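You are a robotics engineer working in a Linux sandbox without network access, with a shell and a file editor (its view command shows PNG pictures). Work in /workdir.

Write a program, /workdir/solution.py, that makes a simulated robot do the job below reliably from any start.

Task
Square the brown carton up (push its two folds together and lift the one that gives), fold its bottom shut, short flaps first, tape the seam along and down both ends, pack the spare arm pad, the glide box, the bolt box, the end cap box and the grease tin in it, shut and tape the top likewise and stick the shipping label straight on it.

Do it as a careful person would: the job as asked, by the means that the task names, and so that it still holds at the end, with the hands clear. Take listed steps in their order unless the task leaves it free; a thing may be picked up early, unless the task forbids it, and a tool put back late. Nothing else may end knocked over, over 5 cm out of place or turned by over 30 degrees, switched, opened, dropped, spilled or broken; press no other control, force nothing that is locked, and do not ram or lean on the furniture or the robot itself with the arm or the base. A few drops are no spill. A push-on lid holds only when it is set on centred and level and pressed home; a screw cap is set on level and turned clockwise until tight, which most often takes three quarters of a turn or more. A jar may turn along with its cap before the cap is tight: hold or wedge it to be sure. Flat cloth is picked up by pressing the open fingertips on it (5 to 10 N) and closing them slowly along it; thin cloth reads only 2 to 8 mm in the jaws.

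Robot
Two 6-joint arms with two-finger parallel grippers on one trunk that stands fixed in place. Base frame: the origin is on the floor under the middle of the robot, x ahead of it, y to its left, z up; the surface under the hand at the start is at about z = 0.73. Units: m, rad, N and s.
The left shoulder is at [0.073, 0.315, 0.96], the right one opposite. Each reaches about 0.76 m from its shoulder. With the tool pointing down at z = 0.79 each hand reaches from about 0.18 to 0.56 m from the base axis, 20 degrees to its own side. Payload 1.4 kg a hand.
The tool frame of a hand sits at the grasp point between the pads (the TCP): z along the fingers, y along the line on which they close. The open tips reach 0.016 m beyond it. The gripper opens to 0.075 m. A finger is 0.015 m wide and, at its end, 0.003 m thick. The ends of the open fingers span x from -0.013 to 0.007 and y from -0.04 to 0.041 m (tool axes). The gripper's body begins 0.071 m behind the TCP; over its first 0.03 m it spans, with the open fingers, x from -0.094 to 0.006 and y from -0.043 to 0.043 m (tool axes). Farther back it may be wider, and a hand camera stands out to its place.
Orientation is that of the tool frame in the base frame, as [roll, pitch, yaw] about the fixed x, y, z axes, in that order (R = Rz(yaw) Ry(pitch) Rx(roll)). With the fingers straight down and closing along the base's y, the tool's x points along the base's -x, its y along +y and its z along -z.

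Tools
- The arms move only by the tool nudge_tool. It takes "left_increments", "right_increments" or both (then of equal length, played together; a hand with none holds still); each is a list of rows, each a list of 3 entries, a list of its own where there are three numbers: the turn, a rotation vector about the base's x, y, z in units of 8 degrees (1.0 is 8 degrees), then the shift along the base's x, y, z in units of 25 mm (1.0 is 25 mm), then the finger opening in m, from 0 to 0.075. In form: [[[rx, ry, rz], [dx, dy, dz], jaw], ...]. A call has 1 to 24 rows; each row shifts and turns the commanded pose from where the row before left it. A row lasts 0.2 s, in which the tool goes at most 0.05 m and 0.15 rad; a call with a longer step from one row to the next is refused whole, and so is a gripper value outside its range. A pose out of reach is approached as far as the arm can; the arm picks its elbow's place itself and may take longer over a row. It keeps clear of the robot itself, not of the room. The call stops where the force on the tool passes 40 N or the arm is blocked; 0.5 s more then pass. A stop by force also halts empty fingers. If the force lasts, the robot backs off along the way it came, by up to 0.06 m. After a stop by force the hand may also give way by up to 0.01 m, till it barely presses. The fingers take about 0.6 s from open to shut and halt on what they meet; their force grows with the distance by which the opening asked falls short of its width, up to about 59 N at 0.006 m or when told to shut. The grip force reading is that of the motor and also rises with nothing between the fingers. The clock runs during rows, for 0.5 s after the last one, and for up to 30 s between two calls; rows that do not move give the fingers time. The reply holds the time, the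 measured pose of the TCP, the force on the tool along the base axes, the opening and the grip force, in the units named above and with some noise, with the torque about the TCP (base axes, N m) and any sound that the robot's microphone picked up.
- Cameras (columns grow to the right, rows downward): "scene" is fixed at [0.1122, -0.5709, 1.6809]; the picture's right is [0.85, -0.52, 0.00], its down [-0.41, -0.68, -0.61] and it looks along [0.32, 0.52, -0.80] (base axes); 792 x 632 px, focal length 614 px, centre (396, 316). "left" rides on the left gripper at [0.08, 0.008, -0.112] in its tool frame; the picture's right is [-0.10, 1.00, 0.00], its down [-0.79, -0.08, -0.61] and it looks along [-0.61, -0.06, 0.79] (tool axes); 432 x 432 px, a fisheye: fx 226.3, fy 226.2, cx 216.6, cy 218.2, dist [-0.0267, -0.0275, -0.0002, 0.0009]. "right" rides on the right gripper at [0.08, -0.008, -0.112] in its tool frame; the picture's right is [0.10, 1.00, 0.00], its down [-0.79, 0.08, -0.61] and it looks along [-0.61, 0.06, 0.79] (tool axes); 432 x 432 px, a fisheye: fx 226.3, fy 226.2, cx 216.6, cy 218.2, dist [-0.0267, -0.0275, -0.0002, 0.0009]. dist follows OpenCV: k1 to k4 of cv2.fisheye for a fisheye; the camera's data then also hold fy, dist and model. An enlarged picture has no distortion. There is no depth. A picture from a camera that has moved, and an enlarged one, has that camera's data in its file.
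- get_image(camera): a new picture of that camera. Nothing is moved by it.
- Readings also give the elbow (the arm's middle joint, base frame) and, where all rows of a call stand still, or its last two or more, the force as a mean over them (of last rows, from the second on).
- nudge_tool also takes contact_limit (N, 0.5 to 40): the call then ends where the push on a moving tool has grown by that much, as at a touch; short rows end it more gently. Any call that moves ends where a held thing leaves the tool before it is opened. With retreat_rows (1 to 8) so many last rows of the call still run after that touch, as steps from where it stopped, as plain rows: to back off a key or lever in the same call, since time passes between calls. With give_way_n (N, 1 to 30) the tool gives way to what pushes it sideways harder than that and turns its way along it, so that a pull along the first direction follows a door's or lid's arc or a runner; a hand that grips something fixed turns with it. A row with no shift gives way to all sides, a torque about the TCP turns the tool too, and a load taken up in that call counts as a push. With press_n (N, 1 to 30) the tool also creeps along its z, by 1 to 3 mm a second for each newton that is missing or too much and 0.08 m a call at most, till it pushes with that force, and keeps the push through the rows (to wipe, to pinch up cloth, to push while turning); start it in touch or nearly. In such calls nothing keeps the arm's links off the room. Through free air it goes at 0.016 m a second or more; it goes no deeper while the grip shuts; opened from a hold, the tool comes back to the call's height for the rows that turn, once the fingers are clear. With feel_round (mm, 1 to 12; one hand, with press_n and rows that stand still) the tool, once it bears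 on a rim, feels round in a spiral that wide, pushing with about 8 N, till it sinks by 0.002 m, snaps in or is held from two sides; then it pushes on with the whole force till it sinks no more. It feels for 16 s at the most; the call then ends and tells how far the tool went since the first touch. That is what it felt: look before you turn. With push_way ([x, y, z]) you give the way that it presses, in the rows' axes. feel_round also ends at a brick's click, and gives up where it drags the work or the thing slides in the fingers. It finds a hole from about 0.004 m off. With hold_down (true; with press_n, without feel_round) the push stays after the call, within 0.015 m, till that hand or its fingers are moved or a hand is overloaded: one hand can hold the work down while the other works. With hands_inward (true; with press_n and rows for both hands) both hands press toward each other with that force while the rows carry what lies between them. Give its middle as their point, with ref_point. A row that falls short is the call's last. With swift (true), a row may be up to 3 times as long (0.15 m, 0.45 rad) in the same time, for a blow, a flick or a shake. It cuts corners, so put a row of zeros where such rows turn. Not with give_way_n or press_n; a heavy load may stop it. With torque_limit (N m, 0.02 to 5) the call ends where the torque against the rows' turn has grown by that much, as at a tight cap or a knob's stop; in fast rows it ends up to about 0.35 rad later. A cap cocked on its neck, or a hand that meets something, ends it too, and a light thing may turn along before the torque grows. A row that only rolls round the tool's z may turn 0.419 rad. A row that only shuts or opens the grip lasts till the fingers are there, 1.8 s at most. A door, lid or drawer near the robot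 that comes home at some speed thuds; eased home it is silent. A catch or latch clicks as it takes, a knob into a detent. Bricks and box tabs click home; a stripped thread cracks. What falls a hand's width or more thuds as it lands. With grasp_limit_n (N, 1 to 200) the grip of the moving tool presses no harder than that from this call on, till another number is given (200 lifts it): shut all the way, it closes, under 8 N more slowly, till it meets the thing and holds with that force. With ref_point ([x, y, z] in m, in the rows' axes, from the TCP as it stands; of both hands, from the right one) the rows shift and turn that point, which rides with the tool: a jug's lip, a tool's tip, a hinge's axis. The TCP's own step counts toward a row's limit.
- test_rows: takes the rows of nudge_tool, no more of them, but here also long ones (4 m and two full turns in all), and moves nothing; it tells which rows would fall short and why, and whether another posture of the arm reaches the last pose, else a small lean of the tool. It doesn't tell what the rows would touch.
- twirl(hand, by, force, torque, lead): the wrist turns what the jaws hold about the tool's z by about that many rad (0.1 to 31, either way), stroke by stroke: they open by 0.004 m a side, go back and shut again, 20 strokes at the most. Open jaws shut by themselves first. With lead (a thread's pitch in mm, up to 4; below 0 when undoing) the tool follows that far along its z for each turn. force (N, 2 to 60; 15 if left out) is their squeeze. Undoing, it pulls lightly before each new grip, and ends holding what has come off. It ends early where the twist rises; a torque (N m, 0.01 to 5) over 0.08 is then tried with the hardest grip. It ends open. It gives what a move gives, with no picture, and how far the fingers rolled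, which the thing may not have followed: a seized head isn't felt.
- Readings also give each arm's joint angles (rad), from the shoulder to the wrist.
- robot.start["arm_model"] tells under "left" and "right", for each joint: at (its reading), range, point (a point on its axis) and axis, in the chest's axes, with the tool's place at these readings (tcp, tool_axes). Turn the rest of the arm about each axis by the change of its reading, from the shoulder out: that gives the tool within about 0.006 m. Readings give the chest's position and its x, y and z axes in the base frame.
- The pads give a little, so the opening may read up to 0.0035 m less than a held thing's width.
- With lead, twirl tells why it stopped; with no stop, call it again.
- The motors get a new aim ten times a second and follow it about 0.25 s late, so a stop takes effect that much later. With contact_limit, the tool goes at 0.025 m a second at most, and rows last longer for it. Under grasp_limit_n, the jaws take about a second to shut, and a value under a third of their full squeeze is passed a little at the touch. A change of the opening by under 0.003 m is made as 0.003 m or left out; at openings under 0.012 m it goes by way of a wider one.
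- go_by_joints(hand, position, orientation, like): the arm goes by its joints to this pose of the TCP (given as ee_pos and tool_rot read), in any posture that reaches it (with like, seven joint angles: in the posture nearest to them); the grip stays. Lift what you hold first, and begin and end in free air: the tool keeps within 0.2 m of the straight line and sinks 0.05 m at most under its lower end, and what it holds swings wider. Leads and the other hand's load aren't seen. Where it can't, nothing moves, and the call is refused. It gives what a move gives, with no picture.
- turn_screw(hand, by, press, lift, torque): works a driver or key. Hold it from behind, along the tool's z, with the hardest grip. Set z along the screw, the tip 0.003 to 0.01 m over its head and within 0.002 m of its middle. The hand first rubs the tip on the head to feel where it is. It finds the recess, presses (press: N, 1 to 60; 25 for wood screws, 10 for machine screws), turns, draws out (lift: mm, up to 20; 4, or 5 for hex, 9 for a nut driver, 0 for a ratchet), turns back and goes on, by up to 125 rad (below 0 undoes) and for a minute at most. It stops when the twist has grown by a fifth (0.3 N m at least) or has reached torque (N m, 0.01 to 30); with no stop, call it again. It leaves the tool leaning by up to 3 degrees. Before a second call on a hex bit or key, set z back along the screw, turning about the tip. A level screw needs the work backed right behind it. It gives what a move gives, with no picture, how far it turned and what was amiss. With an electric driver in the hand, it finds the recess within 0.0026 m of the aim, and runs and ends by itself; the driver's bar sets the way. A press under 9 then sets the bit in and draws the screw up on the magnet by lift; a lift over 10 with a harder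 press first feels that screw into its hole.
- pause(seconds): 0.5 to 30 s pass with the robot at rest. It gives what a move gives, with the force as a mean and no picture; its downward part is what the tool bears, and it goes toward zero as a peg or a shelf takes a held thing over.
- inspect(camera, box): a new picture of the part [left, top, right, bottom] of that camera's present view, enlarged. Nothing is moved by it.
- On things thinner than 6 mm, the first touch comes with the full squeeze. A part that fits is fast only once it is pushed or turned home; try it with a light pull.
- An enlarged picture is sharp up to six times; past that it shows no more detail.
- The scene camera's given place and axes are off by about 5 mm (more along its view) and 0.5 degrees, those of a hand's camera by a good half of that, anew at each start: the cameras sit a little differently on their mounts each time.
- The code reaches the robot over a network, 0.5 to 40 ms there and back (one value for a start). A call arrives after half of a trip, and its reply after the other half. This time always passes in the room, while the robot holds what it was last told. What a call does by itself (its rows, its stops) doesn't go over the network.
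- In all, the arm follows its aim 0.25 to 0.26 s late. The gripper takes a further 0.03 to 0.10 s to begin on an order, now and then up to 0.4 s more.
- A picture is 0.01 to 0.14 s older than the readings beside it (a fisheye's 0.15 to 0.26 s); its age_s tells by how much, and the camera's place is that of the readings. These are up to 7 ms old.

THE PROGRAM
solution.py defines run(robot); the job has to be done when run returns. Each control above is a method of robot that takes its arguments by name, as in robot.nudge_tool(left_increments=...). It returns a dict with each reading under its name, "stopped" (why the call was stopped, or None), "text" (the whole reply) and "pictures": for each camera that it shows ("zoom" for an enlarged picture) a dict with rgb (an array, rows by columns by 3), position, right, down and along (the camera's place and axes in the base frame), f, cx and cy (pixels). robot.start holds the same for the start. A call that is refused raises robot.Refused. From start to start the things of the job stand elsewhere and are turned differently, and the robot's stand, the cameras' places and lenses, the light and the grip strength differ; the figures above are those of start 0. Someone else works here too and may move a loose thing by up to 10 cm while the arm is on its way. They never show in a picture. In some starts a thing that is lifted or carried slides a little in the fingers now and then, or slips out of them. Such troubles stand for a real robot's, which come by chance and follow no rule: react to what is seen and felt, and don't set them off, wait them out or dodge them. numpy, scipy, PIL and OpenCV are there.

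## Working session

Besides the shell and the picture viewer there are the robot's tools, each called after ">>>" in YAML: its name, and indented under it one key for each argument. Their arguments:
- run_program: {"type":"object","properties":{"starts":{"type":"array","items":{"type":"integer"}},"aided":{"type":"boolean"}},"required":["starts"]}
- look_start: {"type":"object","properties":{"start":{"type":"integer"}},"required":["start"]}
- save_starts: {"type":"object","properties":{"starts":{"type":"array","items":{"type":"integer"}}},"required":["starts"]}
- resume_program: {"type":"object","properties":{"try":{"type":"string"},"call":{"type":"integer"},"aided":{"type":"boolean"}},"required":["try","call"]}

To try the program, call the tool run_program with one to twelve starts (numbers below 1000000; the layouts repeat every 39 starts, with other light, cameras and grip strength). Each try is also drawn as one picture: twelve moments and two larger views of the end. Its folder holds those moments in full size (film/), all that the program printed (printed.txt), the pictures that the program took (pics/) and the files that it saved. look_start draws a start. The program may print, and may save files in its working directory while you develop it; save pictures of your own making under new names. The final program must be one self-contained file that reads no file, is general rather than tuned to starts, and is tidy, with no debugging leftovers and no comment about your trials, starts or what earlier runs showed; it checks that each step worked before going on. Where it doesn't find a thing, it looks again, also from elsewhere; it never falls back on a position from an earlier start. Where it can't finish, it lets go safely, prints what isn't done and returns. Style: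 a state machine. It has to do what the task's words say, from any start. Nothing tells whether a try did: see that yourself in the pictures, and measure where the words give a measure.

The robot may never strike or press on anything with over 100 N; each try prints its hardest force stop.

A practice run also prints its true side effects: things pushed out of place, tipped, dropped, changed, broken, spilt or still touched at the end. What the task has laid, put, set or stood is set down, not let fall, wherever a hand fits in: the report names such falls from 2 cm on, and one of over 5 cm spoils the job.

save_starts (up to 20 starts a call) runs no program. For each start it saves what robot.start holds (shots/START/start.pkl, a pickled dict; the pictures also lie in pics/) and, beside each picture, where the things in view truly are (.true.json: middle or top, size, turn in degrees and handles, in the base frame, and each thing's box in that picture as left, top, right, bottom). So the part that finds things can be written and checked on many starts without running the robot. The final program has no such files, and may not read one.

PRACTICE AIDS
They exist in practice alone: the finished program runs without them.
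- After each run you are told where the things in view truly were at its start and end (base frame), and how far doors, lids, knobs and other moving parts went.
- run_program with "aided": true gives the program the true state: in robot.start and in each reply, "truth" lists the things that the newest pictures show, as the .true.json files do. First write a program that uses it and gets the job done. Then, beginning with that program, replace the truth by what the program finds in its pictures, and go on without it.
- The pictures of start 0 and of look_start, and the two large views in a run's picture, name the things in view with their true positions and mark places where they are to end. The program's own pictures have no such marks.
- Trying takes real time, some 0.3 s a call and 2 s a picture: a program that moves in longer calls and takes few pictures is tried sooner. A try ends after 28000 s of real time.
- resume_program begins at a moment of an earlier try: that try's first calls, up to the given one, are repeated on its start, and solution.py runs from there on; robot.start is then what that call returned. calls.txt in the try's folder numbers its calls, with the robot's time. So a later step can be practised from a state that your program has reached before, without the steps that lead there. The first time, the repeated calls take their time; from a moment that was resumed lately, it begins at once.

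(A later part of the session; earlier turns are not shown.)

```bash
cd /workdir; sed -n 1,335p src/job.py
```

```text
# ---------------------------------------------------------------- the job

LEANS = range(4, 60, 2)
PIVOT, RETRIES = 0.036, 4
SHUT, OPEN = dict(left=0, right=0), dict(left=0.075, right=0.075)
# For each thing that is picked up: its width between the jaws (a box may have fallen on its side), its weight and
# the squeeze that it bears.
HANDLING = {'gun': ((0.022,), 4.3, 200), 'spare arm pad': ((0.05,), 2.0, 20), 'glide box': ((0.05, 0.038), 2.4, 12),
            'bolt box': ((0.04, 0.03), 1.0, 12), 'end cap box': ((0.04, 0.034), 2.0, 12), 'grease tin': ((0.052,), 1.0, 12)}
# The load goes in as two stacks in the middle, out of the flaps' way. For each thing: its place in the carton, and
# the hand's lean and offset on it with which both the wrist and the camera clear the short flaps.
PACKING = {'spare arm pad': ((0.034, -0.02, 0.0), 14, 0.006), 'glide box': ((-0.034, -0.007, 0.0), 7, 0.01),
           'bolt box': ((0.034, -0.003, 0.024), 0, 0.006), 'end cap box': ((-0.034, -0.002, 0.038), 7, 0.011),
           'grease tin': ((0.034, -0.002, 0.054), 0, 0.002)}
STEPS = (('square the carton up', 'fold the bottom shut', 'tape the bottom') + tuple(f'pack the {name}' for name in ITEMS)
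         + ('put the order board back', 'fold the top shut', 'tape the top', 'put the tape gun back', 'stick the label on'))
# The strokes that fold two opposite flaps, the left hand's and the right hand's. For each: the flap's angle,
# how far from its crease it is pushed, and how hard. Each hand braces the carton against the other.
SHORT_STROKES = np.array([[key, key] for key in ((0, 0.068, 0), (18, 0.067, 3), (45, 0.064, 3.3), (75, 0.061, 3.3),
                                                 (110, 0.058, 3), (140, 0.056, 2.5))])
LONG_STROKES = np.array([[(0, 0.075, 0), (0, 0.05, 0)], [(16, 0.075, 5.2), (10, 0.05, 5)], [(34, 0.074, 5.4), (10, 0.05, 4.5)],
                         [(24, 0.074, 2), (4, 0.05, 2)], [(24, 0.05, 2), (4, 0.075, 1.5)], [(30, 0.05, 6), (16, 0.075, 5.2)],
                         [(30, 0.05, 5), (50, 0.072, 5.5)], [(20, 0.052, 1), (36, 0.072, 1.5)], [(20, 0.077, 1), (36, 0.074, 1.5)],
                         [(32, 0.075, 5.4), (48, 0.073, 5.2)], [(50, 0.072, 5.6), (52, 0.07, 5.6)],
                         [(70, 0.068, 5.8), (70, 0.067, 5.8)], [(90, 0.066, 6), (90, 0.066, 6)]])
KEPT_BEND = 0.61


def packing_grips(name):
    """The ways to hold a thing across its width."""
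    (body,), (_, lean, offset) = SHAPES[name], PACKING[name]
    grip = tool((offset, 0, 2 * body.half[2] + 0.002), (np.tan(lean * DEG), 0, -1), -X)
    return [turn(a * DEG * Z) @ grip for a in range(0, 360, 45 if body.disc else 180)]


class Job:
    """The states of the job: each does one step, checks it and names the next."""

    def __init__(self, robot):
        self.arms = Arms(robot)
        self.eyes = Eyes(robot, self.arms)
        self.home, self.done, self.tries, self.failed = {}, set(), Counter(), None
        self.bent, self.stuck = np.zeros((2, 2)), set()

    def unpacked(self):
        return [name for name in ITEMS if name not in self.eyes.load]

    def end(self):
        return 'top' if self.eyes.carton.stance == ON_BOTTOM else 'bottom'

    def travel(self, goals, jaws=None):
        """Moves through free air, keeping high beyond the order board, where other things lie."""
        held = [self.arms[hand].held.name for hand in HANDS if self.arms[hand].held]
        beyond = box(shift(0.6, self.eyes.things.get('order board', shift(Y))[1, 3] + 0.45, TABLE), (0.8, 0.4, 0.26), GREY)
        obstacles = self.eyes.parts(*held) + self.eyes.leaflet + [beyond]
        if not self.arms.travel(goals, obstacles, jaws):
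            self.arms.travel({hand: park(hand) for hand in HANDS}, obstacles)
            if not self.arms.travel(goals, obstacles, jaws):
                raise Trouble('no free way for the arms')

    def park(self, *hands):
        self.travel({hand: park(hand) for hand in hands})

    def is_tube(self):
        """Whether the carton stands with no end shut, so that it can still go out of square."""
        return self.eyes.carton.stance == ON_FLAPS and 'fold the bottom shut' not in self.done

    def carton_views(self, *hands):
        return self.eyes.overlook(self.eyes.carton.middle()[:3, 3], 0.3) + self.eyes.look(*hands)

    def look_at_carton(self, *hands, **unsure):
        return self.eyes.find_carton(self.carton_views(*hands), **{'opening': 0.1 * self.is_tube(), **unsure})

    def go_to_carton(self, goals, jaws, **unsure):
        """Takes the hands to the carton, and finds it from there, where it should still be."""
        before = self.eyes.carton.place
        self.travel(goals, jaws)
        if pieces_between(before, self.look_at_carton(*HANDS, **unsure).place, 0.025, 0.2) > 1:
            raise Trouble('the carton has been moved')
        return self.eyes.carton

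    def look_at(self, name, *hands, sure=True):
        return self.eyes.find(name, self.eyes.overlook(self.eyes.things[name][:3, 3], 0.25) + self.eyes.look(*hands), sure)

    def look_at_board(self, guess):
        """Finds the order board near a guess, and what lies on it, which should have gone along."""
        eyes, things = self.eyes, self.eyes.things
        views = eyes.overlook(guess[:3, 3], 0.25) + eyes.look('left')
        riders = {name: inv(things['order board']) @ things[name] for name in self.unpacked() if eyes.on_board('order board', things[name])}
        things.update({name: guess @ pose for name, pose in riders.items()}, **{'order board': guess})
        board = eyes.find('order board', views, sure=False)
        things['order board'] = board = level(*board[:2, 3], heading(board))
        things.update({name: board @ pose for name, pose in riders.items()})
        for name in riders:
            with suppress(Trouble):
                eyes.find(name, views)
        return board

    def expect(self, **changes):
        """Notes what a move should have made of the carton, for the next look to start from."""
        self.eyes.carton = self.eyes.carton._replace(**changes)

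    def corridor(self, x):
        """The place midway between the two boards at x, turned along them."""
        lines = []
        for name, side in (('order board', 1), ('packing board', -1)):
            board = self.eyes.things[name]
            slope = np.tan(heading(board))
            across = SHAPES[name][0].half[1] * np.hypot(1, slope)
            lines.append((board[1, 3] + slope * (x - board[0, 3]) - side * across, np.arctan(slope)))
        return level(x, *np.mean(lines, 0))

    def before_leaflet(self, places, right):
        """The first of the places at which the lying carton, with its right end so far out, is clear of the leaflet."""
        edge = chain((CREASES[0] + FLAP, right, 0.005), (CREASES[0] + FLAP, LEFT_FOLD, 0.005), 0, 40)
        return max(places, key=lambda place: min(clearance(moved(place, edge), self.eyes.leaflet), 0.007))

    def flat_place(self):
        """Where the carton is opened: between the boards, and as far off as suits the arms and the leaflet allows."""
        ways = [(x, 0) for x in np.linspace(0.548, 0.504, 12)] + [(0.504 + 0.002 * a, -a) for a in range(3, 19, 3)] + [(0.495, 0)]
        return self.before_leaflet([self.corridor(x) @ turn(a * DEG * Z) @ shift(0, WIDTH / 2 - 0.004, 0) for x, a in ways], RIGHT_FOLD)

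    def tube_place(self, place):
        """Where the opened carton is stood up from: before the station, and with room for the hands at its near end."""
        place = place @ shift(0, np.clip(self.station()[1, 3] - place[1, 3], -0.16, 0), 0)
        return self.before_leaflet([shift(x * X) @ place @ turn(a * DEG * Z) for x in np.linspace(max(0.53 - place[0, 3], 0), 0, 10)
                                    for a in (0, 3, 6)], -LEFT_FOLD)

    def station(self):
        """Where the carton stands while it is shut and taped: there both hands get at its flaps and its seam."""
        x, aside = (0.42, 0) if self.unpacked() else (0.46, -0.04)
        y = np.clip(self.corridor(0.45)[1, 3] + aside, -0.05, 0.04)
        return level(x, y, (54 + 130 * y) * DEG)

    def gun_rest(self):
        """Where the gun lies between its uses: on its board and across the arm, so that it can be taken either way round."""
        things, rests = self.eyes.things, []
        for across in np.linspace(-0.005, 0.035, 9):
            x, y, z = apply(things['packing board'], (-0.115, across, BOARD + GUN_HEIGHT))
            bearing = np.arctan2(y - SHOULDER['right'][1], x - SHOULDER['right'][0])
            rests.append(level(x, y, bearing + 67 * DEG, z) @ shift(-SHAPES['gun'][0].pose[:3, 3] * [1, 1, 0]))
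        return max(rests, key=lambda rest: min(clearance(moved(rest, GUN_BALLS), placed(things['feeder'], SHAPES['feeder'])), 0.01))

    def hover(self, hand, name, grips):
        """Brings the open jaws close over a thing, and follows it if it is moved meanwhile. Returns the easiest grip."""
        arms, arm = self.arms, self.arms[hand]
        others, least = self.eyes.parts(name, 'order board', 'packing board'), min(HANDLING[name][0][0] + 0.028, 0.075)
        for _ in range(4):
            pose = self.eyes.things[name]
            grip = max(grips, key=lambda grip: arm.ease(pose @ grip, others))
            angles = arm.angles(pose @ grip)[0]
            jaw = max(np.linspace(0.075, least, 4), key=lambda jaw: min(clearance(arm.balls(angles, jaw), others), 0.002))
            self.travel({hand: arm.above(pose @ grip, 0.08)}, {hand: jaw})
            before, pose = pose, self.look_at(name, hand)
            if pieces_between(before, pose, 0.02, 0.25) == 1:
                arms.move({hand: raised(pose @ grip, 0.045 if name == 'gun' else 0.03)}, 0.02)
                arms.settle(hand)
                if pieces_between(pose, self.look_at(name, hand), 0.01, 0.15) == 1:
                    return grip
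                arms.move({hand: arm.above(pose @ grip, 0.08)})
        raise Trouble(f"the {name} doesn't stay in one place")

    def take(self, hand, name, grips):
        """Picks a thing up from above."""
        arms, arm = self.arms, self.arms[hand]
        widths, weight, squeeze = HANDLING[name]
        grip = self.hover(hand, name, grips)
        goal = self.eyes.things[name] @ grip
        arms.move({hand: goal}, 0.01)
        say('down', hand)  # dev
        if (arms.pose(hand) - goal)[2, 3] < 0.011:
            arms.settle(hand)
        if (arms.pose(hand) - goal)[2, 3] > 0.007:
            raise Trouble(f"the jaws don't get round the {name}")
        self.home.setdefault(name, self.eyes.things[name])
        arms.stay(5, jaws={hand: 0}, grasp_limit_n=squeeze)
        say('grip', hand)  # dev
        if np.abs(np.subtract(widths, arms.opening(hand))).min() > 0.005:
            raise Trouble(f'the jaws missed the {name}')
        # The jaws have brought the thing to their middle; along and across them it has stayed where it was.
        seat = shift(apply(inv(arms.pose(hand)), goal[:3, 3]) * (1, 0, 1)) @ inv(grip)
        arm.held = Held(name, seat, GUN_BALLS if name == 'gun' else cover(SHAPES[name][0]), weight, arms.opening(hand))
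        arms.move({hand: arm.above(arm.goal, 0.05)})

    def put(self, hand, pose, wider):
        """Sets down what a hand holds close over its place, and opens the jaws by so much."""
        arms, arm = self.arms, self.arms[hand]
        held, goal = arm.held, pose @ inv(arm.held.pose)
        arms.move({hand: raised(goal, 0.016)}, 0.018)
        arms.settle(hand)
        arms.move({hand: raised(goal, -0.003)}, 0.006)
        say('set', hand)  # dev
        if (arms.pose(hand) - goal)[2, 3] > 0.016:
            raise Trouble(f'something is in the way of the {held.name}')
        self.eyes.things[held.name], arm.held, arm.point = pose, None, TIP * Z
        arms.stay(3, jaws={hand: held.width + wider})

    def move_gun(self, pose, grips=(CARRYING_GRIP, TAPING_GRIP)):
        """Lays the gun at a place, unless it lies there."""
        arm = self.arms['right']
        if not arm.held:
            if pieces_between(self.look_at('gun', 'right'), pose, 0.02, 0.2) == 1:
                return
            self.take('right', 'gun', grips)
        self.travel(dict(right=arm.above(pose @ inv(arm.held.pose), 0.05)))
        self.eyes.find_held('right', self.eyes.overlook(pose[:3, 3], 0.25) + self.eyes.look('right'))
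        self.put('right', pose, 0.028)
        self.arms.move(dict(right=arm.above(arm.goal, 0.08)))
        if pieces_between(self.look_at('gun', 'right'), pose, 0.025, 0.3) > 1:
            raise Trouble("the gun doesn't lie where it was set")

    def haul(self, spots, start, goal, press):
        """Takes a thing over the table from start to goal by fingertips at spots(hand, place), which push as press() tells."""
        arms, hands = self.arms, list(press())

        def lags():
            return np.array([(arms[h].goal - arms.pose(h))[:3, 3] * [1, 1, 0] for h in hands])

        arms.play({h: [spots(h, start)] * 4 for h in hands}, pushes=press())
        count, at_rest, pulls = pieces_between(start, goal, 0.03, 0.15), lags(), np.zeros((len(hands), 3))
        for k in range(count + 4):
            places = [blend(start, goal, min(1, (k + i / 3) / count)) for i in (1, 2, 3)]
            arms.play({h: [spots(h, place) for place in places] for h in hands}, rest=0,
                      pushes={h: press()[h] + pull for h, pull in zip(hands, pulls)})
            note('  haul', lag=((lags() - at_rest) * 1000).round()[:, :2].ravel(), pull=pulls[:, :2].ravel())  # dev
            if k >= count - 1 and np.abs(lags() - at_rest).max() < 0.006:
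                break
            # The harder a hand presses, the softer its wrist is sideways.
            pulls = np.clip(pulls + 380 / np.linalg.norm(press()[hands[0]]) * (lags() - at_rest), -6, 6)
        arms.ease_off(*hands)

    def drag(self, hands, spots, start, goal, weight):
        """Drags a flat thing under fingertips that spots(hand, place, height) sets on it."""
        arms, press = self.arms, 3 + weight
        arms.move({h: [spots(h, start, 0.015), spots(h, start, -0.002)] for h in hands}, 0.012)
        if max((arms.pose(h) - arms[h].goal)[2, 3] for h in hands) > 0.014:
            raise Trouble('something lies under a fingertip')
        ways = {h: (spots(h, goal, 0) - spots(h, start, 0))[:3, 3] * [1, 1, 0] for h in hands}
        pushes = {h: 0.28 * (press + weight) * way / max(np.linalg.norm(way), 0.02) - press * Z for h, way in ways.items()}
        self.haul(lambda h, place: spots(h, place, -0.002), start, goal, lambda: pushes)
        arms.move({h: arms[h].above(arms.pose(h), 0.06) for h in hands})

    def move_board(self, goal):
        """Drags the order board, with what lies on it, under a fingertip set where there is room; unless it is there."""
        arm, board = self.arms['left'], self.eyes.things['order board']
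        spots = [np.sign(board[0, 0]) * vec(x, y, 0) for x in np.linspace(0, -0.075, 11) for y in (0, -0.012, 0.012, -0.03, 0.03)]

        def room(spot):
            return min(clearance(moved(board, np.array([[*spot[:2], 0.03, 0]])), self.eyes.parts('order board')), 0.04) - 0.2 * abs(spot[1])

        def tip(hand, place, height):
            point = apply(place, spot + (BOARD + height) * Z)
            return arm.eased(lambda lean: slanted(hand, np.eye(4), point, lean, 0, Y if goal[1, 3] < 0.33 else -Y))

        for _ in range(4):
            if pieces_between(board, goal, 0.025, 0.3) == 1:
                return
            before, spot = board, max(spots, key=room)
            self.travel(dict(left=tip('left', board, 0.06)), dict(left=0))
            board = self.look_at_board(board)
            if pieces_between(board, before, 0.012, 0.1) == 1 and room(spot) > max(map(room, spots)) - 0.012:
                self.drag(['left'], tip, board, goal, 4.5 + sum(HANDLING[name][1] for name in self.unpacked()))
                board = self.look_at_board(blend(board, goal, 0.8))
        if pieces_between(board, goal, 0.025, 0.3) > 1:
            raise Trouble("the order board doesn't follow")

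    def clasp(self, height, goal, goal_height):
        """Sets both hands' fingertips on the long walls of the standing carton. Returns their poses by place and height."""
        arms, place = self.arms, self.eyes.carton.place

        def tips(hand, place, height, out=0.0, spin=0, swing=None):
            opening = self.eyes.carton.opening if self.is_tube() else np.pi / 2
            return on_long_wall(hand, place, opening, height, (swings[hand] if swing is None else swing) - SIDE[hand] * spin, out)

        ends = ((place, height + 0.02, 0.03), (place, height), (goal, goal_height))
        swings = {h: arms[h].easiest(lambda s: [tips(h, *end, swing=s) for end in ends], sorted(range(-40, most, 5), key=lambda s: abs(s - best)))
                  for h, best, most in (('left', 45, 95), ('right', 20, 60))}
        place = self.go_to_carton({h: tips(h, *ends[0]) for h in HANDS}, SHUT, flaps=0.05).place
        arms.move({h: tips(h, place, height, 0.015) for h in HANDS})
        arms.settle(*HANDS)
        arms.move({h: tips(h, place, height) for h in HANDS}, 0.008)
        return tips

    def inward(self, force):
        """Pushes of the two hands toward each other."""
        way = unit(self.arms.tip('right') - self.arms.tip('left'))
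        return dict(left=force * way, right=-force * way)

    def unclasp(self):
        arms, out = self.arms, self.inward(-0.025)
        arms.ease_off(*HANDS)
        arms.move({h: [shift(out[h] + up * Z) @ arms[h].goal for up in (0.003, 0.03)] for h in HANDS})

    def slide(self, goal, slack=1):
        """Slides the standing carton to a place, unless it is there."""
        for _ in range(3):
            if pieces_between(self.eyes.carton.place, goal, 0.012 * slack, 0.09 * slack) == 1:
                return
            height = 0.08 if self.eyes.carton.stance == ON_BOTTOM else 0.15
            tips = self.clasp(height, goal, height)
            self.haul(lambda h, place: tips(h, place, height), self.eyes.carton.place, goal, lambda: self.inward(8))
            self.unclasp()
            self.expect(place=goal)
            self.look_at_carton(*HANDS, flaps=0.05)
        if pieces_between(self.eyes.carton.place, goal, 0.025, 0.17) > 1:
            raise Trouble("the carton doesn't slide to its place")

    def survey(self):
        """Finds everything, and learns from the same pictures how arms and cameras stray."""
        arms, eyes = self.arms, self.eyes
        self.travel({hand: park(hand) for hand in HANDS}, OPEN)
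        views = eyes.look(*CAMERAS)
        eyes.first_look(views)
        eyes.calibrate(views, (14, 10, 7, 5, 3))
        eyes.find_small_things(views)
        middle = eyes.carton.middle()[:3, 3]
        for view in SURVEY:
            self.travel({h: arms[h].eased(lambda more: survey_pose(h, middle, view, more), range(0, 50, 5)) for h in HANDS})
            views += eyes.look(*HANDS)
        self.travel({hand: park(hand) for hand in HANDS}, SHUT)
        for hand in HANDS:
            eyes.sight_fingertips(hand, views)
        for pose in (eyes.carton.middle(), eyes.things['order board'], eyes.things['packing board']):
            views += eyes.overlook(pose[:3, 3], 0.25)
        eyes.calibrate(views, (10, 7, 5, 3))
        eyes.find_small_things(views[:3] + views[-5:])
        met = eyes.calibrate(views, (4, 3, 2, 1.5, 1.3))
        note('survey', met=met, views=views)  # dev
        if met < WELL_MET:
            raise Trouble("the pictures don't agree")
        eyes.find_leaflet(views[:3] + views[-5:], views)
        return 'turn_gun'
```

```bash
cd /workdir; sed -n 336,725p src/job.py
```

```text
    def turn_gun(self):
        """Turns the gun on its board, out of the carton's way and to where it can be taken for taping."""
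        self.move_gun(self.gun_rest())
        return 'centre'

    def centre(self):
        """Drags the flat carton to the middle between the boards, where there is room at both folds."""
        arms, goal = self.arms, self.flat_place()
        spots = dict(left=(-0.02, 0.07, 0.01), right=(-0.02, -0.13, 0.014))

        def tips(hand, place, height, lean=None):
            return slanted(hand, place, spots[hand] + height * Z, lean or leans[hand], 10)

        place = self.look_at_carton(*HANDS).place
        for _ in range(3):
            if pieces_between(place, goal, 0.015, 0.1) == 1:
                break
            leans = {h: arms[h].easiest(lambda lean: [tips(h, p, 0.04, lean) for p in (place, goal)], LEANS) for h in HANDS}
            place = self.go_to_carton({h: tips(h, place, 0.04) for h in HANDS}, SHUT).place
            self.drag(HANDS, tips, place, shift(0.005 * X) @ goal, 1)
            self.expect(place=goal)
            place = self.look_at_carton(*HANDS).place
        if pieces_between(place, goal, 0.025, 0.17) > 1:
            raise Trouble("the carton isn't between the boards")
        return 'squeeze'

    def at_fold(self, hand, place, y, z):
        """Shut fingertips beside the lying carton, toed in so that one corner of them meets its fold."""
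        tilt, toe = dict(left=(24, 8), right=(16, -4))[hand]
        toed = place @ shift(-0.025, y, 0) @ turn(toe * DEG * Z)
        return self.arms[hand].eased(lambda lean: slanted(hand, toed, z * Z, lean, tilt), LEANS)

    def touch_down(self, place, spots):
        """Sets fingertips on the table beside the carton's folds, and tells where they are from its place."""
        arms = self.arms
        arms.move({h: self.at_fold(h, place, y, 0.02) for h, y in spots.items()})
        arms.settle(*spots)
        arms.move({h: self.at_fold(h, place, y, -0.002) for h, y in spots.items()}, 0.008)
        arms.stay(2, pushes={h: -3 * Z for h in spots})
        return {h: apply(inv(place), arms.tip(h)) for h in spots}

    def squeeze(self):
        """Pushes the folds together till the carton gives, and lifts the right one."""
        arms, spots = self.arms, dict(left=LEFT_FOLD + 0.008, right=RIGHT_FOLD - 0.01)
        place = self.go_to_carton({h: self.at_fold(h, self.eyes.carton.place, spots[h], 0.035) for h in HANDS}, SHUT).place
        floor = self.touch_down(place, spots)['right'][2]

        def at(hand):
            return apply(inv(place), arms.tip(hand))

        # Only a push on the lower edge of the upper layer opens the carton: any higher or lower just tilts it.
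        aim = floor + 0.015
        for _ in range(8):
            arms.move(dict(right=[self.at_fold('right', place, RIGHT_FOLD - out, aim) for out in (0.013, 0.008)]), 0.005,
                      pushes=dict(right=0 * Z))
            arms.move(dict(right=self.at_fold('right', place, RIGHT_FOLD + 0.009, aim)), 0.005)
            too_high = at('right')[2] - floor - 0.0106
            note('clamp', left=at('left') * 1000, right=at('right') * 1000, floor=floor * 1000, over=(at('right')[2] - floor) * 1000, span=(at('left') - at('right'))[1] * 1000)  # dev
            if abs(too_high) < 0.0013:
                break
            aim -= 0.8 * too_high
        stop, grip, across = at('left'), at('right'), place[:3, 1]

        def press(force, openings, step=0.008):
            """Lifts the right fold under a push, and tells how much nearer the hands are than that push explains."""
            rights = [self.at_fold('right', place, *(grip + right_fold(a) + 0.00033 * force * Y)[1:]) for a in openings]
            arms.move(dict(left=self.at_fold('left', place, stop[1] - 0.00033 * force, stop[2] - 0.003), right=rights), step,
                      pushes=dict(left=-3 * Z - force * across, right=force * across))
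            return np.linalg.norm(stop - grip) - np.linalg.norm(at('left') - at('right')) - 0.0008 * force

        most = 20 + 3 * self.tries['squeeze']
        for force, opening in [(4, 2), (7, 3), (7, 11)] + [(force, 11) for force in np.linspace(10, most, most // 3 - 2)]:
            nearer = press(force, [opening])
            peek('f%d nearer %.1f' % (force, nearer * 1000))  # dev
            if nearer > 0.012:
                raise Trouble('a fingertip slipped off its fold')
        for force, opening in ((12, 16), (10, 22), (7, 35)):
            nearer = press(force, [opening])
        peek('gave nearer %.1f' % (nearer * 1000))  # dev
        if nearer > 0.009:
            press(4, (40, 45, 50), 0.012)
            press(2, range(55, 86, 5), 0.012)
            peek('upright')  # dev
        press(0, range(80 if nearer > 0.009 else 30, 15, -5), 0.016)
        arms.ease_off(*HANDS)
        arms.move(dict(left=raised(arms.pose('left'), 0.04), right=shift(0.04 * Z - 0.015 * across) @ arms.pose('right')))
        guesses = [self.eyes.carton._replace(opening=a * DEG) for a in (4, 20)]
        if self.look_at_carton(*HANDS, guesses=guesses, opening=0.1).opening < 10 * DEG:
            raise Trouble("the carton didn't give")
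        return 'square_up'

    def square_up(self):
        """Lifts the right fold till the carton is square, and on past that, so that it stays open."""
        arms, carton = self.arms, self.eyes.carton
        right, start = arms['right'], max(carton.opening / DEG - 5, 12)

        def held(place, opening, out=0.0):
            return right.eased(lambda lean: cradle(place, opening, lean, out), range(14, 60, 2))

        goals = dict(left=self.at_fold('left', carton.place, LEFT_FOLD + 0.008, 0.035), right=raised(held(carton.place, start, 0.02), 0.02))
        place = self.go_to_carton(goals, dict(left=0, right=CRADLE_JAW), opening=0.05).place
        stop = self.touch_down(place, dict(left=LEFT_FOLD + 0.008))['left']
        arms.move(dict(right=held(place, start, 0.02)), 0.015)
        arms.move(dict(right=held(place, start, -0.005)), 0.01)
        place, across = place @ shift(0, stop[1] - LEFT_FOLD - 0.006, 0), place[:3, 1]
        arms.play(dict(right=[held(place, a) for a in np.arange(start + 3, 62, 4)]), pushes=dict(right=3 * across))
        arms.play(dict(right=[held(place, a) for a in range(62, 91, 4)]), pushes=dict(right=1.5 * across - 2 * Z))
        peek('ninety')  # dev
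        arms.move(dict(left=self.at_fold('left', place, LEFT_FOLD + 0.006, 0.018), right=held(place, 90)), 0.008,
                  pushes=dict(left=0 * Z, right=1.5 * across - Z))
        place = self.tube_place(place)
        arms.move(dict(left=self.at_fold('left', place, LEFT_FOLD + 0.004, 0.018), right=held(place, 90)), 0.012,
                  pushes=dict(left=-2.5 * across, right=2 * across - Z))
        self.expect(place=place, opening=np.pi / 2)
        carton = self.look_at_carton(*HANDS, opening=0.15)
        if carton.opening < 70 * DEG:
            raise Trouble('the right fold slipped out of the hand')
        place = carton.place
        arms.play(dict(right=[held(place, a) for a in range(91, 96)]), pushes=dict(right=2 * across - 6 * Z))
        peek('shifted')  # dev
        arms.move(dict(left=self.at_fold('left', place, LEFT_FOLD + 0.06, 0.05)), pushes=dict(left=0 * Z))
        self.park('left')
        peek('alone')  # dev
        arms.play(dict(right=[held(place, a) for a in range(99, 115, 3)]), pushes=dict(right=across - 6 * Z))
        peek('114')  # dev
        arms.play(dict(right=[held(place, a) for a in range(116, 141, 4)]), pushes=dict(right=-2 * Z), rest=10)
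        peek('over')  # dev
        arms.play(dict(right=[raised(held(place, a), 0.006) for a in range(136, 110, -4)]), pushes=dict(right=0 * Z), rest=0)
        arms.move(dict(right=right.above(held(place, 111), 0.06)), 0.015)
        guesses = [self.eyes.carton._replace(opening=a * DEG) for a in (25, 50, 75, 100)]
        if not 60 * DEG < self.look_at_carton(*HANDS, guesses=guesses, opening=0.15).opening < 115 * DEG:
            raise Trouble("the carton doesn't stay square")
        self.done.add('square the carton up')
        return 'stand_up'

    def stand_up(self):
        """Takes the tube by its two short bottom flaps and stands it at the station, bottom up."""
        arms, carton, end = self.arms, self.eyes.carton, self.station()
        slopes = dict(left=26, right=26)

        def ready(hand, back):
            return raised(pinch(hand, carton.middle(), carton.opening, slopes[hand], -back), 0.04)

        backs = {h: arms[h].easiest(lambda back: ready(h, back), (0.018, 0.014, 0.01, 0.006), 0.07) for h in HANDS}
        carton = self.go_to_carton({h: ready(h, backs[h]) for h in HANDS}, dict(left=0.04, right=0.04), opening=0.1)
        for depth in (0.01 - min(backs.values()), PINCH_DEPTH):
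            arms.move({h: pinch(h, carton.middle(), carton.opening, slopes[h], depth) for h in HANDS}, 0.012)
            arms.settle(*HANDS)
        start = level(*carton.middle()[:2, 3], heading(carton.place))

        def hold(hand, angle, lift, slope=None):
            return pinch(hand, tipped(start, end, angle, lift), np.pi / 2, slopes[hand] if slope is None else slope)

        def carry(stages):
            arms.move({h: [hold(h, *stage) for stage in stages] for h in HANDS})
            say('carried')  # dev
            peek('carried')  # dev
            if min(map(arms.opening, HANDS)) < 0.001:
                raise Trouble('a flap slipped out of the jaws')

        arms.stay(5, jaws=SHUT, grasp_limit_n=20)
        say('pinch')  # dev
        carry([(a, 0.015) for a in range(4, 45, 4)] + [(48, 0.008), (50, 0)])
        for hand in HANDS:
            arms.stay(2, jaws={hand: 0.016})
            slopes[hand] = arms[hand].easiest(lambda s: [hold(hand, a, 0.01, s) for a in (50, 80, 90)],
                                              sorted(range(-40, 28, 4), key=lambda s: abs(s + 24)))
            arms.move({hand: hold(hand, 50, 0)})
            arms.stay(4, jaws={hand: 0})
        carry([(a, min(0.014, (a - 46) / 1000)) for a in range(54, 91, 4)] + [(90, 0.003)])
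        arms.stay(2, jaws=dict(left=0.03, right=0.03))
        arms.move({h: arms[h].above(arms[h].goal, 0.04) for h in HANDS})
        self.expect(place=end, stance=ON_FLAPS, opening=np.pi / 2)
        self.look_at_carton(*HANDS)
        return 'fold_short'

    def bend(self, short, at, centre, strokes):
        """Pushes the short or the long flaps through strokes, with fingertips at(hand, angle, reach), and feels them go."""
        arms, bent = self.arms, self.bent[short].copy()
        for a, b in zip(strokes, strokes[1:]):
            angles, reaches, forces = np.linspace(a, b, int(max(np.abs(b - a)[:, 0].max(), 12) / 4.5) + 1)[1:].T
            # A flap that was bent before pushes back only past the angle that it has kept.
            angles = np.maximum(angles, bent[:, None] * (KEPT_BEND + (1 - KEPT_BEND) * forces / strokes[..., 2].max()))
            arms.play({h: [at(h, *row) for row in zip(angles[i], reaches[i])] for i, h in enumerate(HANDS)}, rest=0,
                      pushes={h: -forces[i, :, None] * (np.outer(SIDE[h] * np.cos(angles[i] * DEG), centre[:3, short])
                                                        + np.outer(np.sin(angles[i] * DEG), Z)) for i, h in enumerate(HANDS)})
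            angle, reach = np.transpose([flap_under(h, centre, short, arms.tip(h)) for h in HANDS])
            peek('stroke %d %d tips %.0f %.0f reach %.0f %.0f' % (*b[:, 0], *angle, *reach * 1000)) if b[:, 2].min() > 2 else 0  # dev
            if (reach < 0.6 * b[:, 1]).any() or (angle < b[:, 0] - 25).any():
                raise Trouble("a flap doesn't give")
            self.bent[short] = np.maximum(self.bent[short], np.minimum(angle, b[:, 0]) - 5)
        return angle

    def look_at_flaps(self, unsure):
        """Finds the carton with its flaps as they stay bent by themselves. Returns the long ones' angles."""
        (back, front), (left, right) = np.minimum(KEPT_BEND * self.bent, 90)
        self.expect(flaps=vec(front, left, back, right) * DEG)
        views = self.carton_views(*HANDS)
        self.eyes.find_carton(views, opening=0.03, flaps=unsure)
        angles = vec(*(self.eyes.find_long_flap(i, views) for i in (2, 0))) / DEG
        self.bent[0] = angles / KEPT_BEND
        return angles

    def fold_short(self):
        """Folds the short flaps in, and keeps them bent well past flat till they hardly spring back."""
        self.slide(self.station(), 1.5)
        arms, centre = self.arms, self.eyes.carton.centre()

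        def at(hand, angle, reach, *off):
            return arms[hand].eased(lambda lean: on_short_flap(hand, centre, angle, reach, lean, *off))

        centre = self.go_to_carton({h: at(h, 0, 0.1, 0.028) for h in HANDS}, SHUT, opening=0.05).centre()
        arms.move({h: at(h, 0, 0.068, 0.02) for h in HANDS}, 0.015)
        reached, aims = self.bend(1, at, centre, SHORT_STROKES), vec(140, 140)
        for _ in range(2):
            aims += np.clip(151 - reached, 0, 10)
            arms.play({h: [at(h, aim, 0.056)] * 3 for h, aim in zip(HANDS, aims)})
            reached = vec(*(flap_under(h, centre, 1, arms.tip(h))[0] for h in HANDS))
            peek('bend %.0f %.0f' % tuple(reached))  # dev
            if reached.min() > 147:
                break
        if reached.min() < 140:
            raise Trouble("a short flap doesn't go far enough")
        arms.wait(30)
        peek('held')  # dev
        arms.play({h: [at(h, a, 0.058) for a in range(140, 59, -10)] for h in HANDS}, pushes={h: 0 * Z for h in HANDS})
        arms.move({h: arms[h].above(arms[h].goal, 0.06) for h in HANDS})
        self.bent[1] = reached
        self.look_at_flaps(0.05)
        return 'fold_long'

    def fold_long(self):
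        """Folds the long flaps by turns, and creases them."""
        self.slide(self.station(), 2.5)
        arms, centre = self.arms, self.eyes.carton.centre()

        def at(hand, angle, reach, *off):
            return arms[hand].eased(lambda lean: on_long_flap(hand, centre, angle, reach, lean, *off))

        back, front = np.minimum(KEPT_BEND * self.bent[0] + 3, 0)
        goals = dict(left=at('left', back, 0.075, 0.025), right=at('right', front, 0.052, 0.025))
        centre = self.go_to_carton(goals, SHUT, flaps=0.05).centre()
        arms.move(dict(left=at('left', 0, 0.075, 0.02), right=at('right', 0, 0.052, 0.02)))
        if self.bend(0, at, centre, LONG_STROKES).min() < 84:
            raise Trouble("a long flap doesn't go flat")
        arms.wait(15)
        arms.move({h: [shift(SIDE[h] * out * centre[:3, 0] + up * Z) @ arms[h].goal for out, up in ((0.015, 0.04), (0.03, 0.08))]
                   for h in HANDS}, pushes={h: 0 * Z for h in HANDS})
        if self.look_at_flaps(0.1).min() < 35:
            raise Trouble('a long flap got away from under the fingertips')
        self.done.add(f'fold the {self.end()} shut')
        return 'tape'

    def tape(self):
        """Holds the long flaps shut and runs the gun up one end, along the seam and down the other end."""
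        arms, eyes, gun = self.arms, self.eyes, self.arms['right']
        self.slide(self.station(), 2.5)
        self.park('left')
        self.take('right', 'gun', [TAPING_GRIP])
        centre, steer, wall, top = eyes.carton.centre(), np.zeros(3), END + ROLLER_RADIUS, LID + ROLLER_RADIUS
        # The play of the wrist lets the roller stray sideways as the gun swings over. A further pass runs a little aside.
        aside = (-0.0035, -0.0075, 0.0005)[self.tries['tape'] % 3]

        def aim(y, z, pitch):
            return rolling(centre @ shift(steer + (aside - 0.025 * y) * X), y, z, pitch) @ inv(gun.held.pose)

        def look():
            views = eyes.overlook(centre[:3, 3], 0.35) + eyes.look(*HANDS)
            if not eyes.find_held('right', views):
                raise Trouble("can't make out how the gun sits in the jaws")
            if inv(gun.held.pose)[2, 3] > TAPING_GRIP[2, 3] + 0.012:
                raise Trouble('the gun has slid in the jaws')
            gun.point = apply(gun.held.pose, ROLLER)
            return eyes.find_carton(views, flaps=0.05).centre()

        def roll(stations, push=(0, 0), hold=None):
            """Steers the roller through stations (y, z, pitch) with a push (y, z). Returns what was heard, a letter
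            for each sound: the tape rips (r) off its roll every 20 mm as it sticks, and snaps (s) where it is cut."""
            force, extra, sounds = np.linalg.norm(push), 0.0, []
            way = vec(0, *push) / max(force, 1)
            along = np.eye(3) - np.outer(way, way)
            for y, z, pitch in stations:
                pushes = dict(right=(force + extra) * centre[:3, :3] @ way, **(dict(left=centre[:3, 1:3] @ hold) if hold else {}))
                arms.move({**{h: arms[h].goal for h in pushes}, 'right': aim(y, z, pitch)}, 0.012, pushes=pushes, rest=1)
                sounds.append(''.join(word[0] for word in re.findall('rip|snap', arms.heard())))
                off = apply(inv(centre), arms.tip('right')) - (aside - 0.025 * y, y, z)
                note('  roll', to=(round(y * 1000), round(z * 1000)), off=(off * 1000).round().astype(int), steer=(steer * 1000).round().astype(int), F=centre[:3, :3].T @ arms.force('right'), extra=float(extra), heard=arms.heard())  # dev
                true_roller(centre)  # dev
                if np.abs(along @ off).max() > 0.025:
                    raise Trouble('the roller left the seam')
                steer[:] = np.clip(along @ (steer - 0.5 * off), -0.025, 0.025)
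                silent = len(sounds) >= 3 and not any(sounds[-3:])
                extra = np.clip(extra + 0.5 * (force - arms.force('right') @ centre[:3, :3] @ way) + 1.5 * silent, -1, 0.5 * force)
            return ''.join(sounds)

        self.travel(dict(left=raised(on_both_flaps(centre, 52)[0], 0.035), right=aim(-wall - 0.035, 0.02, 88)), dict(left=0.072))
        centre = look()
        arms.move(dict(left=raised(on_both_flaps(centre, 52)[0], 0.025)))
        arms.settle('left')
        angles = np.arange(48, 93, 4)
        poses, jaws = zip(*(on_both_flaps(centre, a) for a in angles))
        arms.play(dict(left=poses), dict(left=jaws), dict(left=-np.outer(np.interp(angles, (52, 90), (0, 13)), Z)))
        self.expect(flaps=np.full(4, np.pi / 2))
        centre = look()
        arms.move(dict(right=aim(-wall - 0.01, 0.003, 88)))
        arms.settle('right')
        near = roll([(-wall, 0.003, 88)], (3, 0), (-1.5, -13))
        near += roll([(-wall, z, 88) for z in (0.003, 0.012, 0.021, 0.03, 0.037, 0.042)], (6, 0), (-3, -13))
        near += roll([(-wall - 0.002, 0.043, 88)], hold=(0, -13))
        seam = roll([(-wall - 0.002, top, 87), (-END - 0.003, top + 0.005, 85), (-0.112, top + 0.003, 83)])
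        seam += roll([(-0.112, top, 82)], (0, -4))
        seam += roll([(y, top, 82) for y in np.linspace(-0.112, -0.002, 12)], (0, -8))
        arms.move(dict(left=shift(0.02 * centre[:3, 1] + 0.03 * Z) @ arms['left'].goal), pushes=dict(left=0 * Z))
        arms.move(dict(left=brace(centre, 0.03)), jaws=dict(left=0))
        centre = look()
        arms.move(dict(left=brace(centre, 0.003)), 0.01)
        arms.stay(2, pushes=dict(left=-12 * Z))
        seam += roll([(y, top, np.interp(y, (0, 0.12), (78, 44))) for y in np.linspace(0.008, 0.108, 11)], (0, -8))
        seam += roll([(0.108, top + 0.002, 46)])
        # Hanging past the end, the gun leans out in the play of the wrist.
        wall -= 0.006
        far = roll([(END + 0.006, top + 0.003, 42), (wall + 0.011, LID + 0.002, 40), (wall + 0.009, 0.041, 39), (wall + 0.001, 0.04, 38)])
        far += roll([(wall, 0.04, 38)], (-3, 0), (1.5, -15))
        far += roll(np.linspace((wall, 0.04, 38), (wall, 0.0, 41), 6), (-6, 0), (3, -17))
        for pitch in range(45, 75, 4):
            if not far.endswith('s'):
                far += roll([(wall, 0.0, pitch)], (-5, 0))
        note('taped', near=near, seam=seam, far=far)  # dev
        arms.move(dict(left=arms['left'].goal, right=aim(wall + 0.026, 0.015, 52)), 0.012, pushes=dict(left=-12 * Z, right=0 * Z))
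        arms.move(dict(left=brace(centre, 0.04)), pushes=dict(left=0 * Z))
        self.park('left')
        arms.move(dict(right=aim(wall + 0.016, 0.11, 55)))
        self.stuck |= {pattern for pattern, sounds in (('r{3}$', near), ('^r{11,}$', seam), ('^r{3}', far)) if re.search(pattern, sounds)}
        if len(self.stuck) == 3:
            self.done.add(f'tape the {self.end()}')
        elif self.tries['tape'] < RETRIES:
            raise Trouble("the tape didn't stick all the way")
        return 'lay_gun'

    def lay_gun(self):
        """Lays the gun on its board, ready to be taken either way round."""
        self.move_gun(self.gun_rest())
        self.look_at_carton('left', flaps=0.1)
        if self.tries['tape']:
            return 'tape'
        return 'turn_over' if self.end() == 'bottom' else 'turn_carton'

    def turn_over(self):
        """Lifts the carton by two points below its middle, so that it swings bottom down, and sets it down."""
        arms, eyes = self.arms, self.eyes
        grip, high = CREASES[0] + FLAP - PIVOT, 0.178
        goal = self.station()
        tips = self.clasp(grip, goal, high)
        place = eyes.carton.place
        arms.stay(3, pushes=self.inward(10))
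        arms.move({h: [tips(h, place, grip + 0.024), tips(h, goal, grip + 0.044, 0, 10)] for h in HANDS}, 0.012)
        arms.move({h: tips(h, goal, high, 0, 15) for h in HANDS}, 0.008)
        for twist in (10, 10, 15, 0):
            arms.wait(8)
            if eyes.lean(LID + PIVOT, self.carton_views(*HANDS)) < 33 * DEG or not twist:
                break
            # Fingertips that twist against each other don't hold the carton back by their friction.
            for by in (twist, 0, 0):
                arms.move({h: tips(h, goal, high, 0, 15 - SIDE[h] * by) for h in HANDS}, pushes=self.inward(10))
        if np.linalg.norm(arms.tip('left') - arms.tip('right')) < WIDTH - 0.015:
            raise Trouble('the carton slipped out of the hands')
        say('up')  # dev
        peek('up')  # dev
        arms.move({h: tips(h, goal, 0.12, 0, 15) for h in HANDS}, 0.012)
        arms.move({h: tips(h, goal, LID + PIVOT - 0.003, 0, 15) for h in HANDS}, 0.008)
        say('down')  # dev
        self.unclasp()
        self.expect(place=goal)
        if not self.is_upright():
            raise Trouble("the carton didn't turn over")
        return 'fetch_board'

    def is_upright(self):
        """Finds the carton with its bottom taped, and tells whether it stands on that."""
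        eyes, views = self.eyes, self.carton_views(*HANDS)
        upright = eyes.carton._replace(stance=ON_BOTTOM, flaps=np.zeros(4))
        inverted = upright._replace(stance=ON_FLAPS, flaps=np.full(4, np.pi / 2))
        place = eyes.find_carton(views, [upright, inverted]).place
        if eyes.tape_on_top(views):
            eyes.carton = inverted._replace(place=place)
            return False
        eyes.find_carton(views, [upright._replace(place=place)], 0.05, 0.05)
        self.bent, self.stuck = np.zeros((2, 2)), set()
        return True
```

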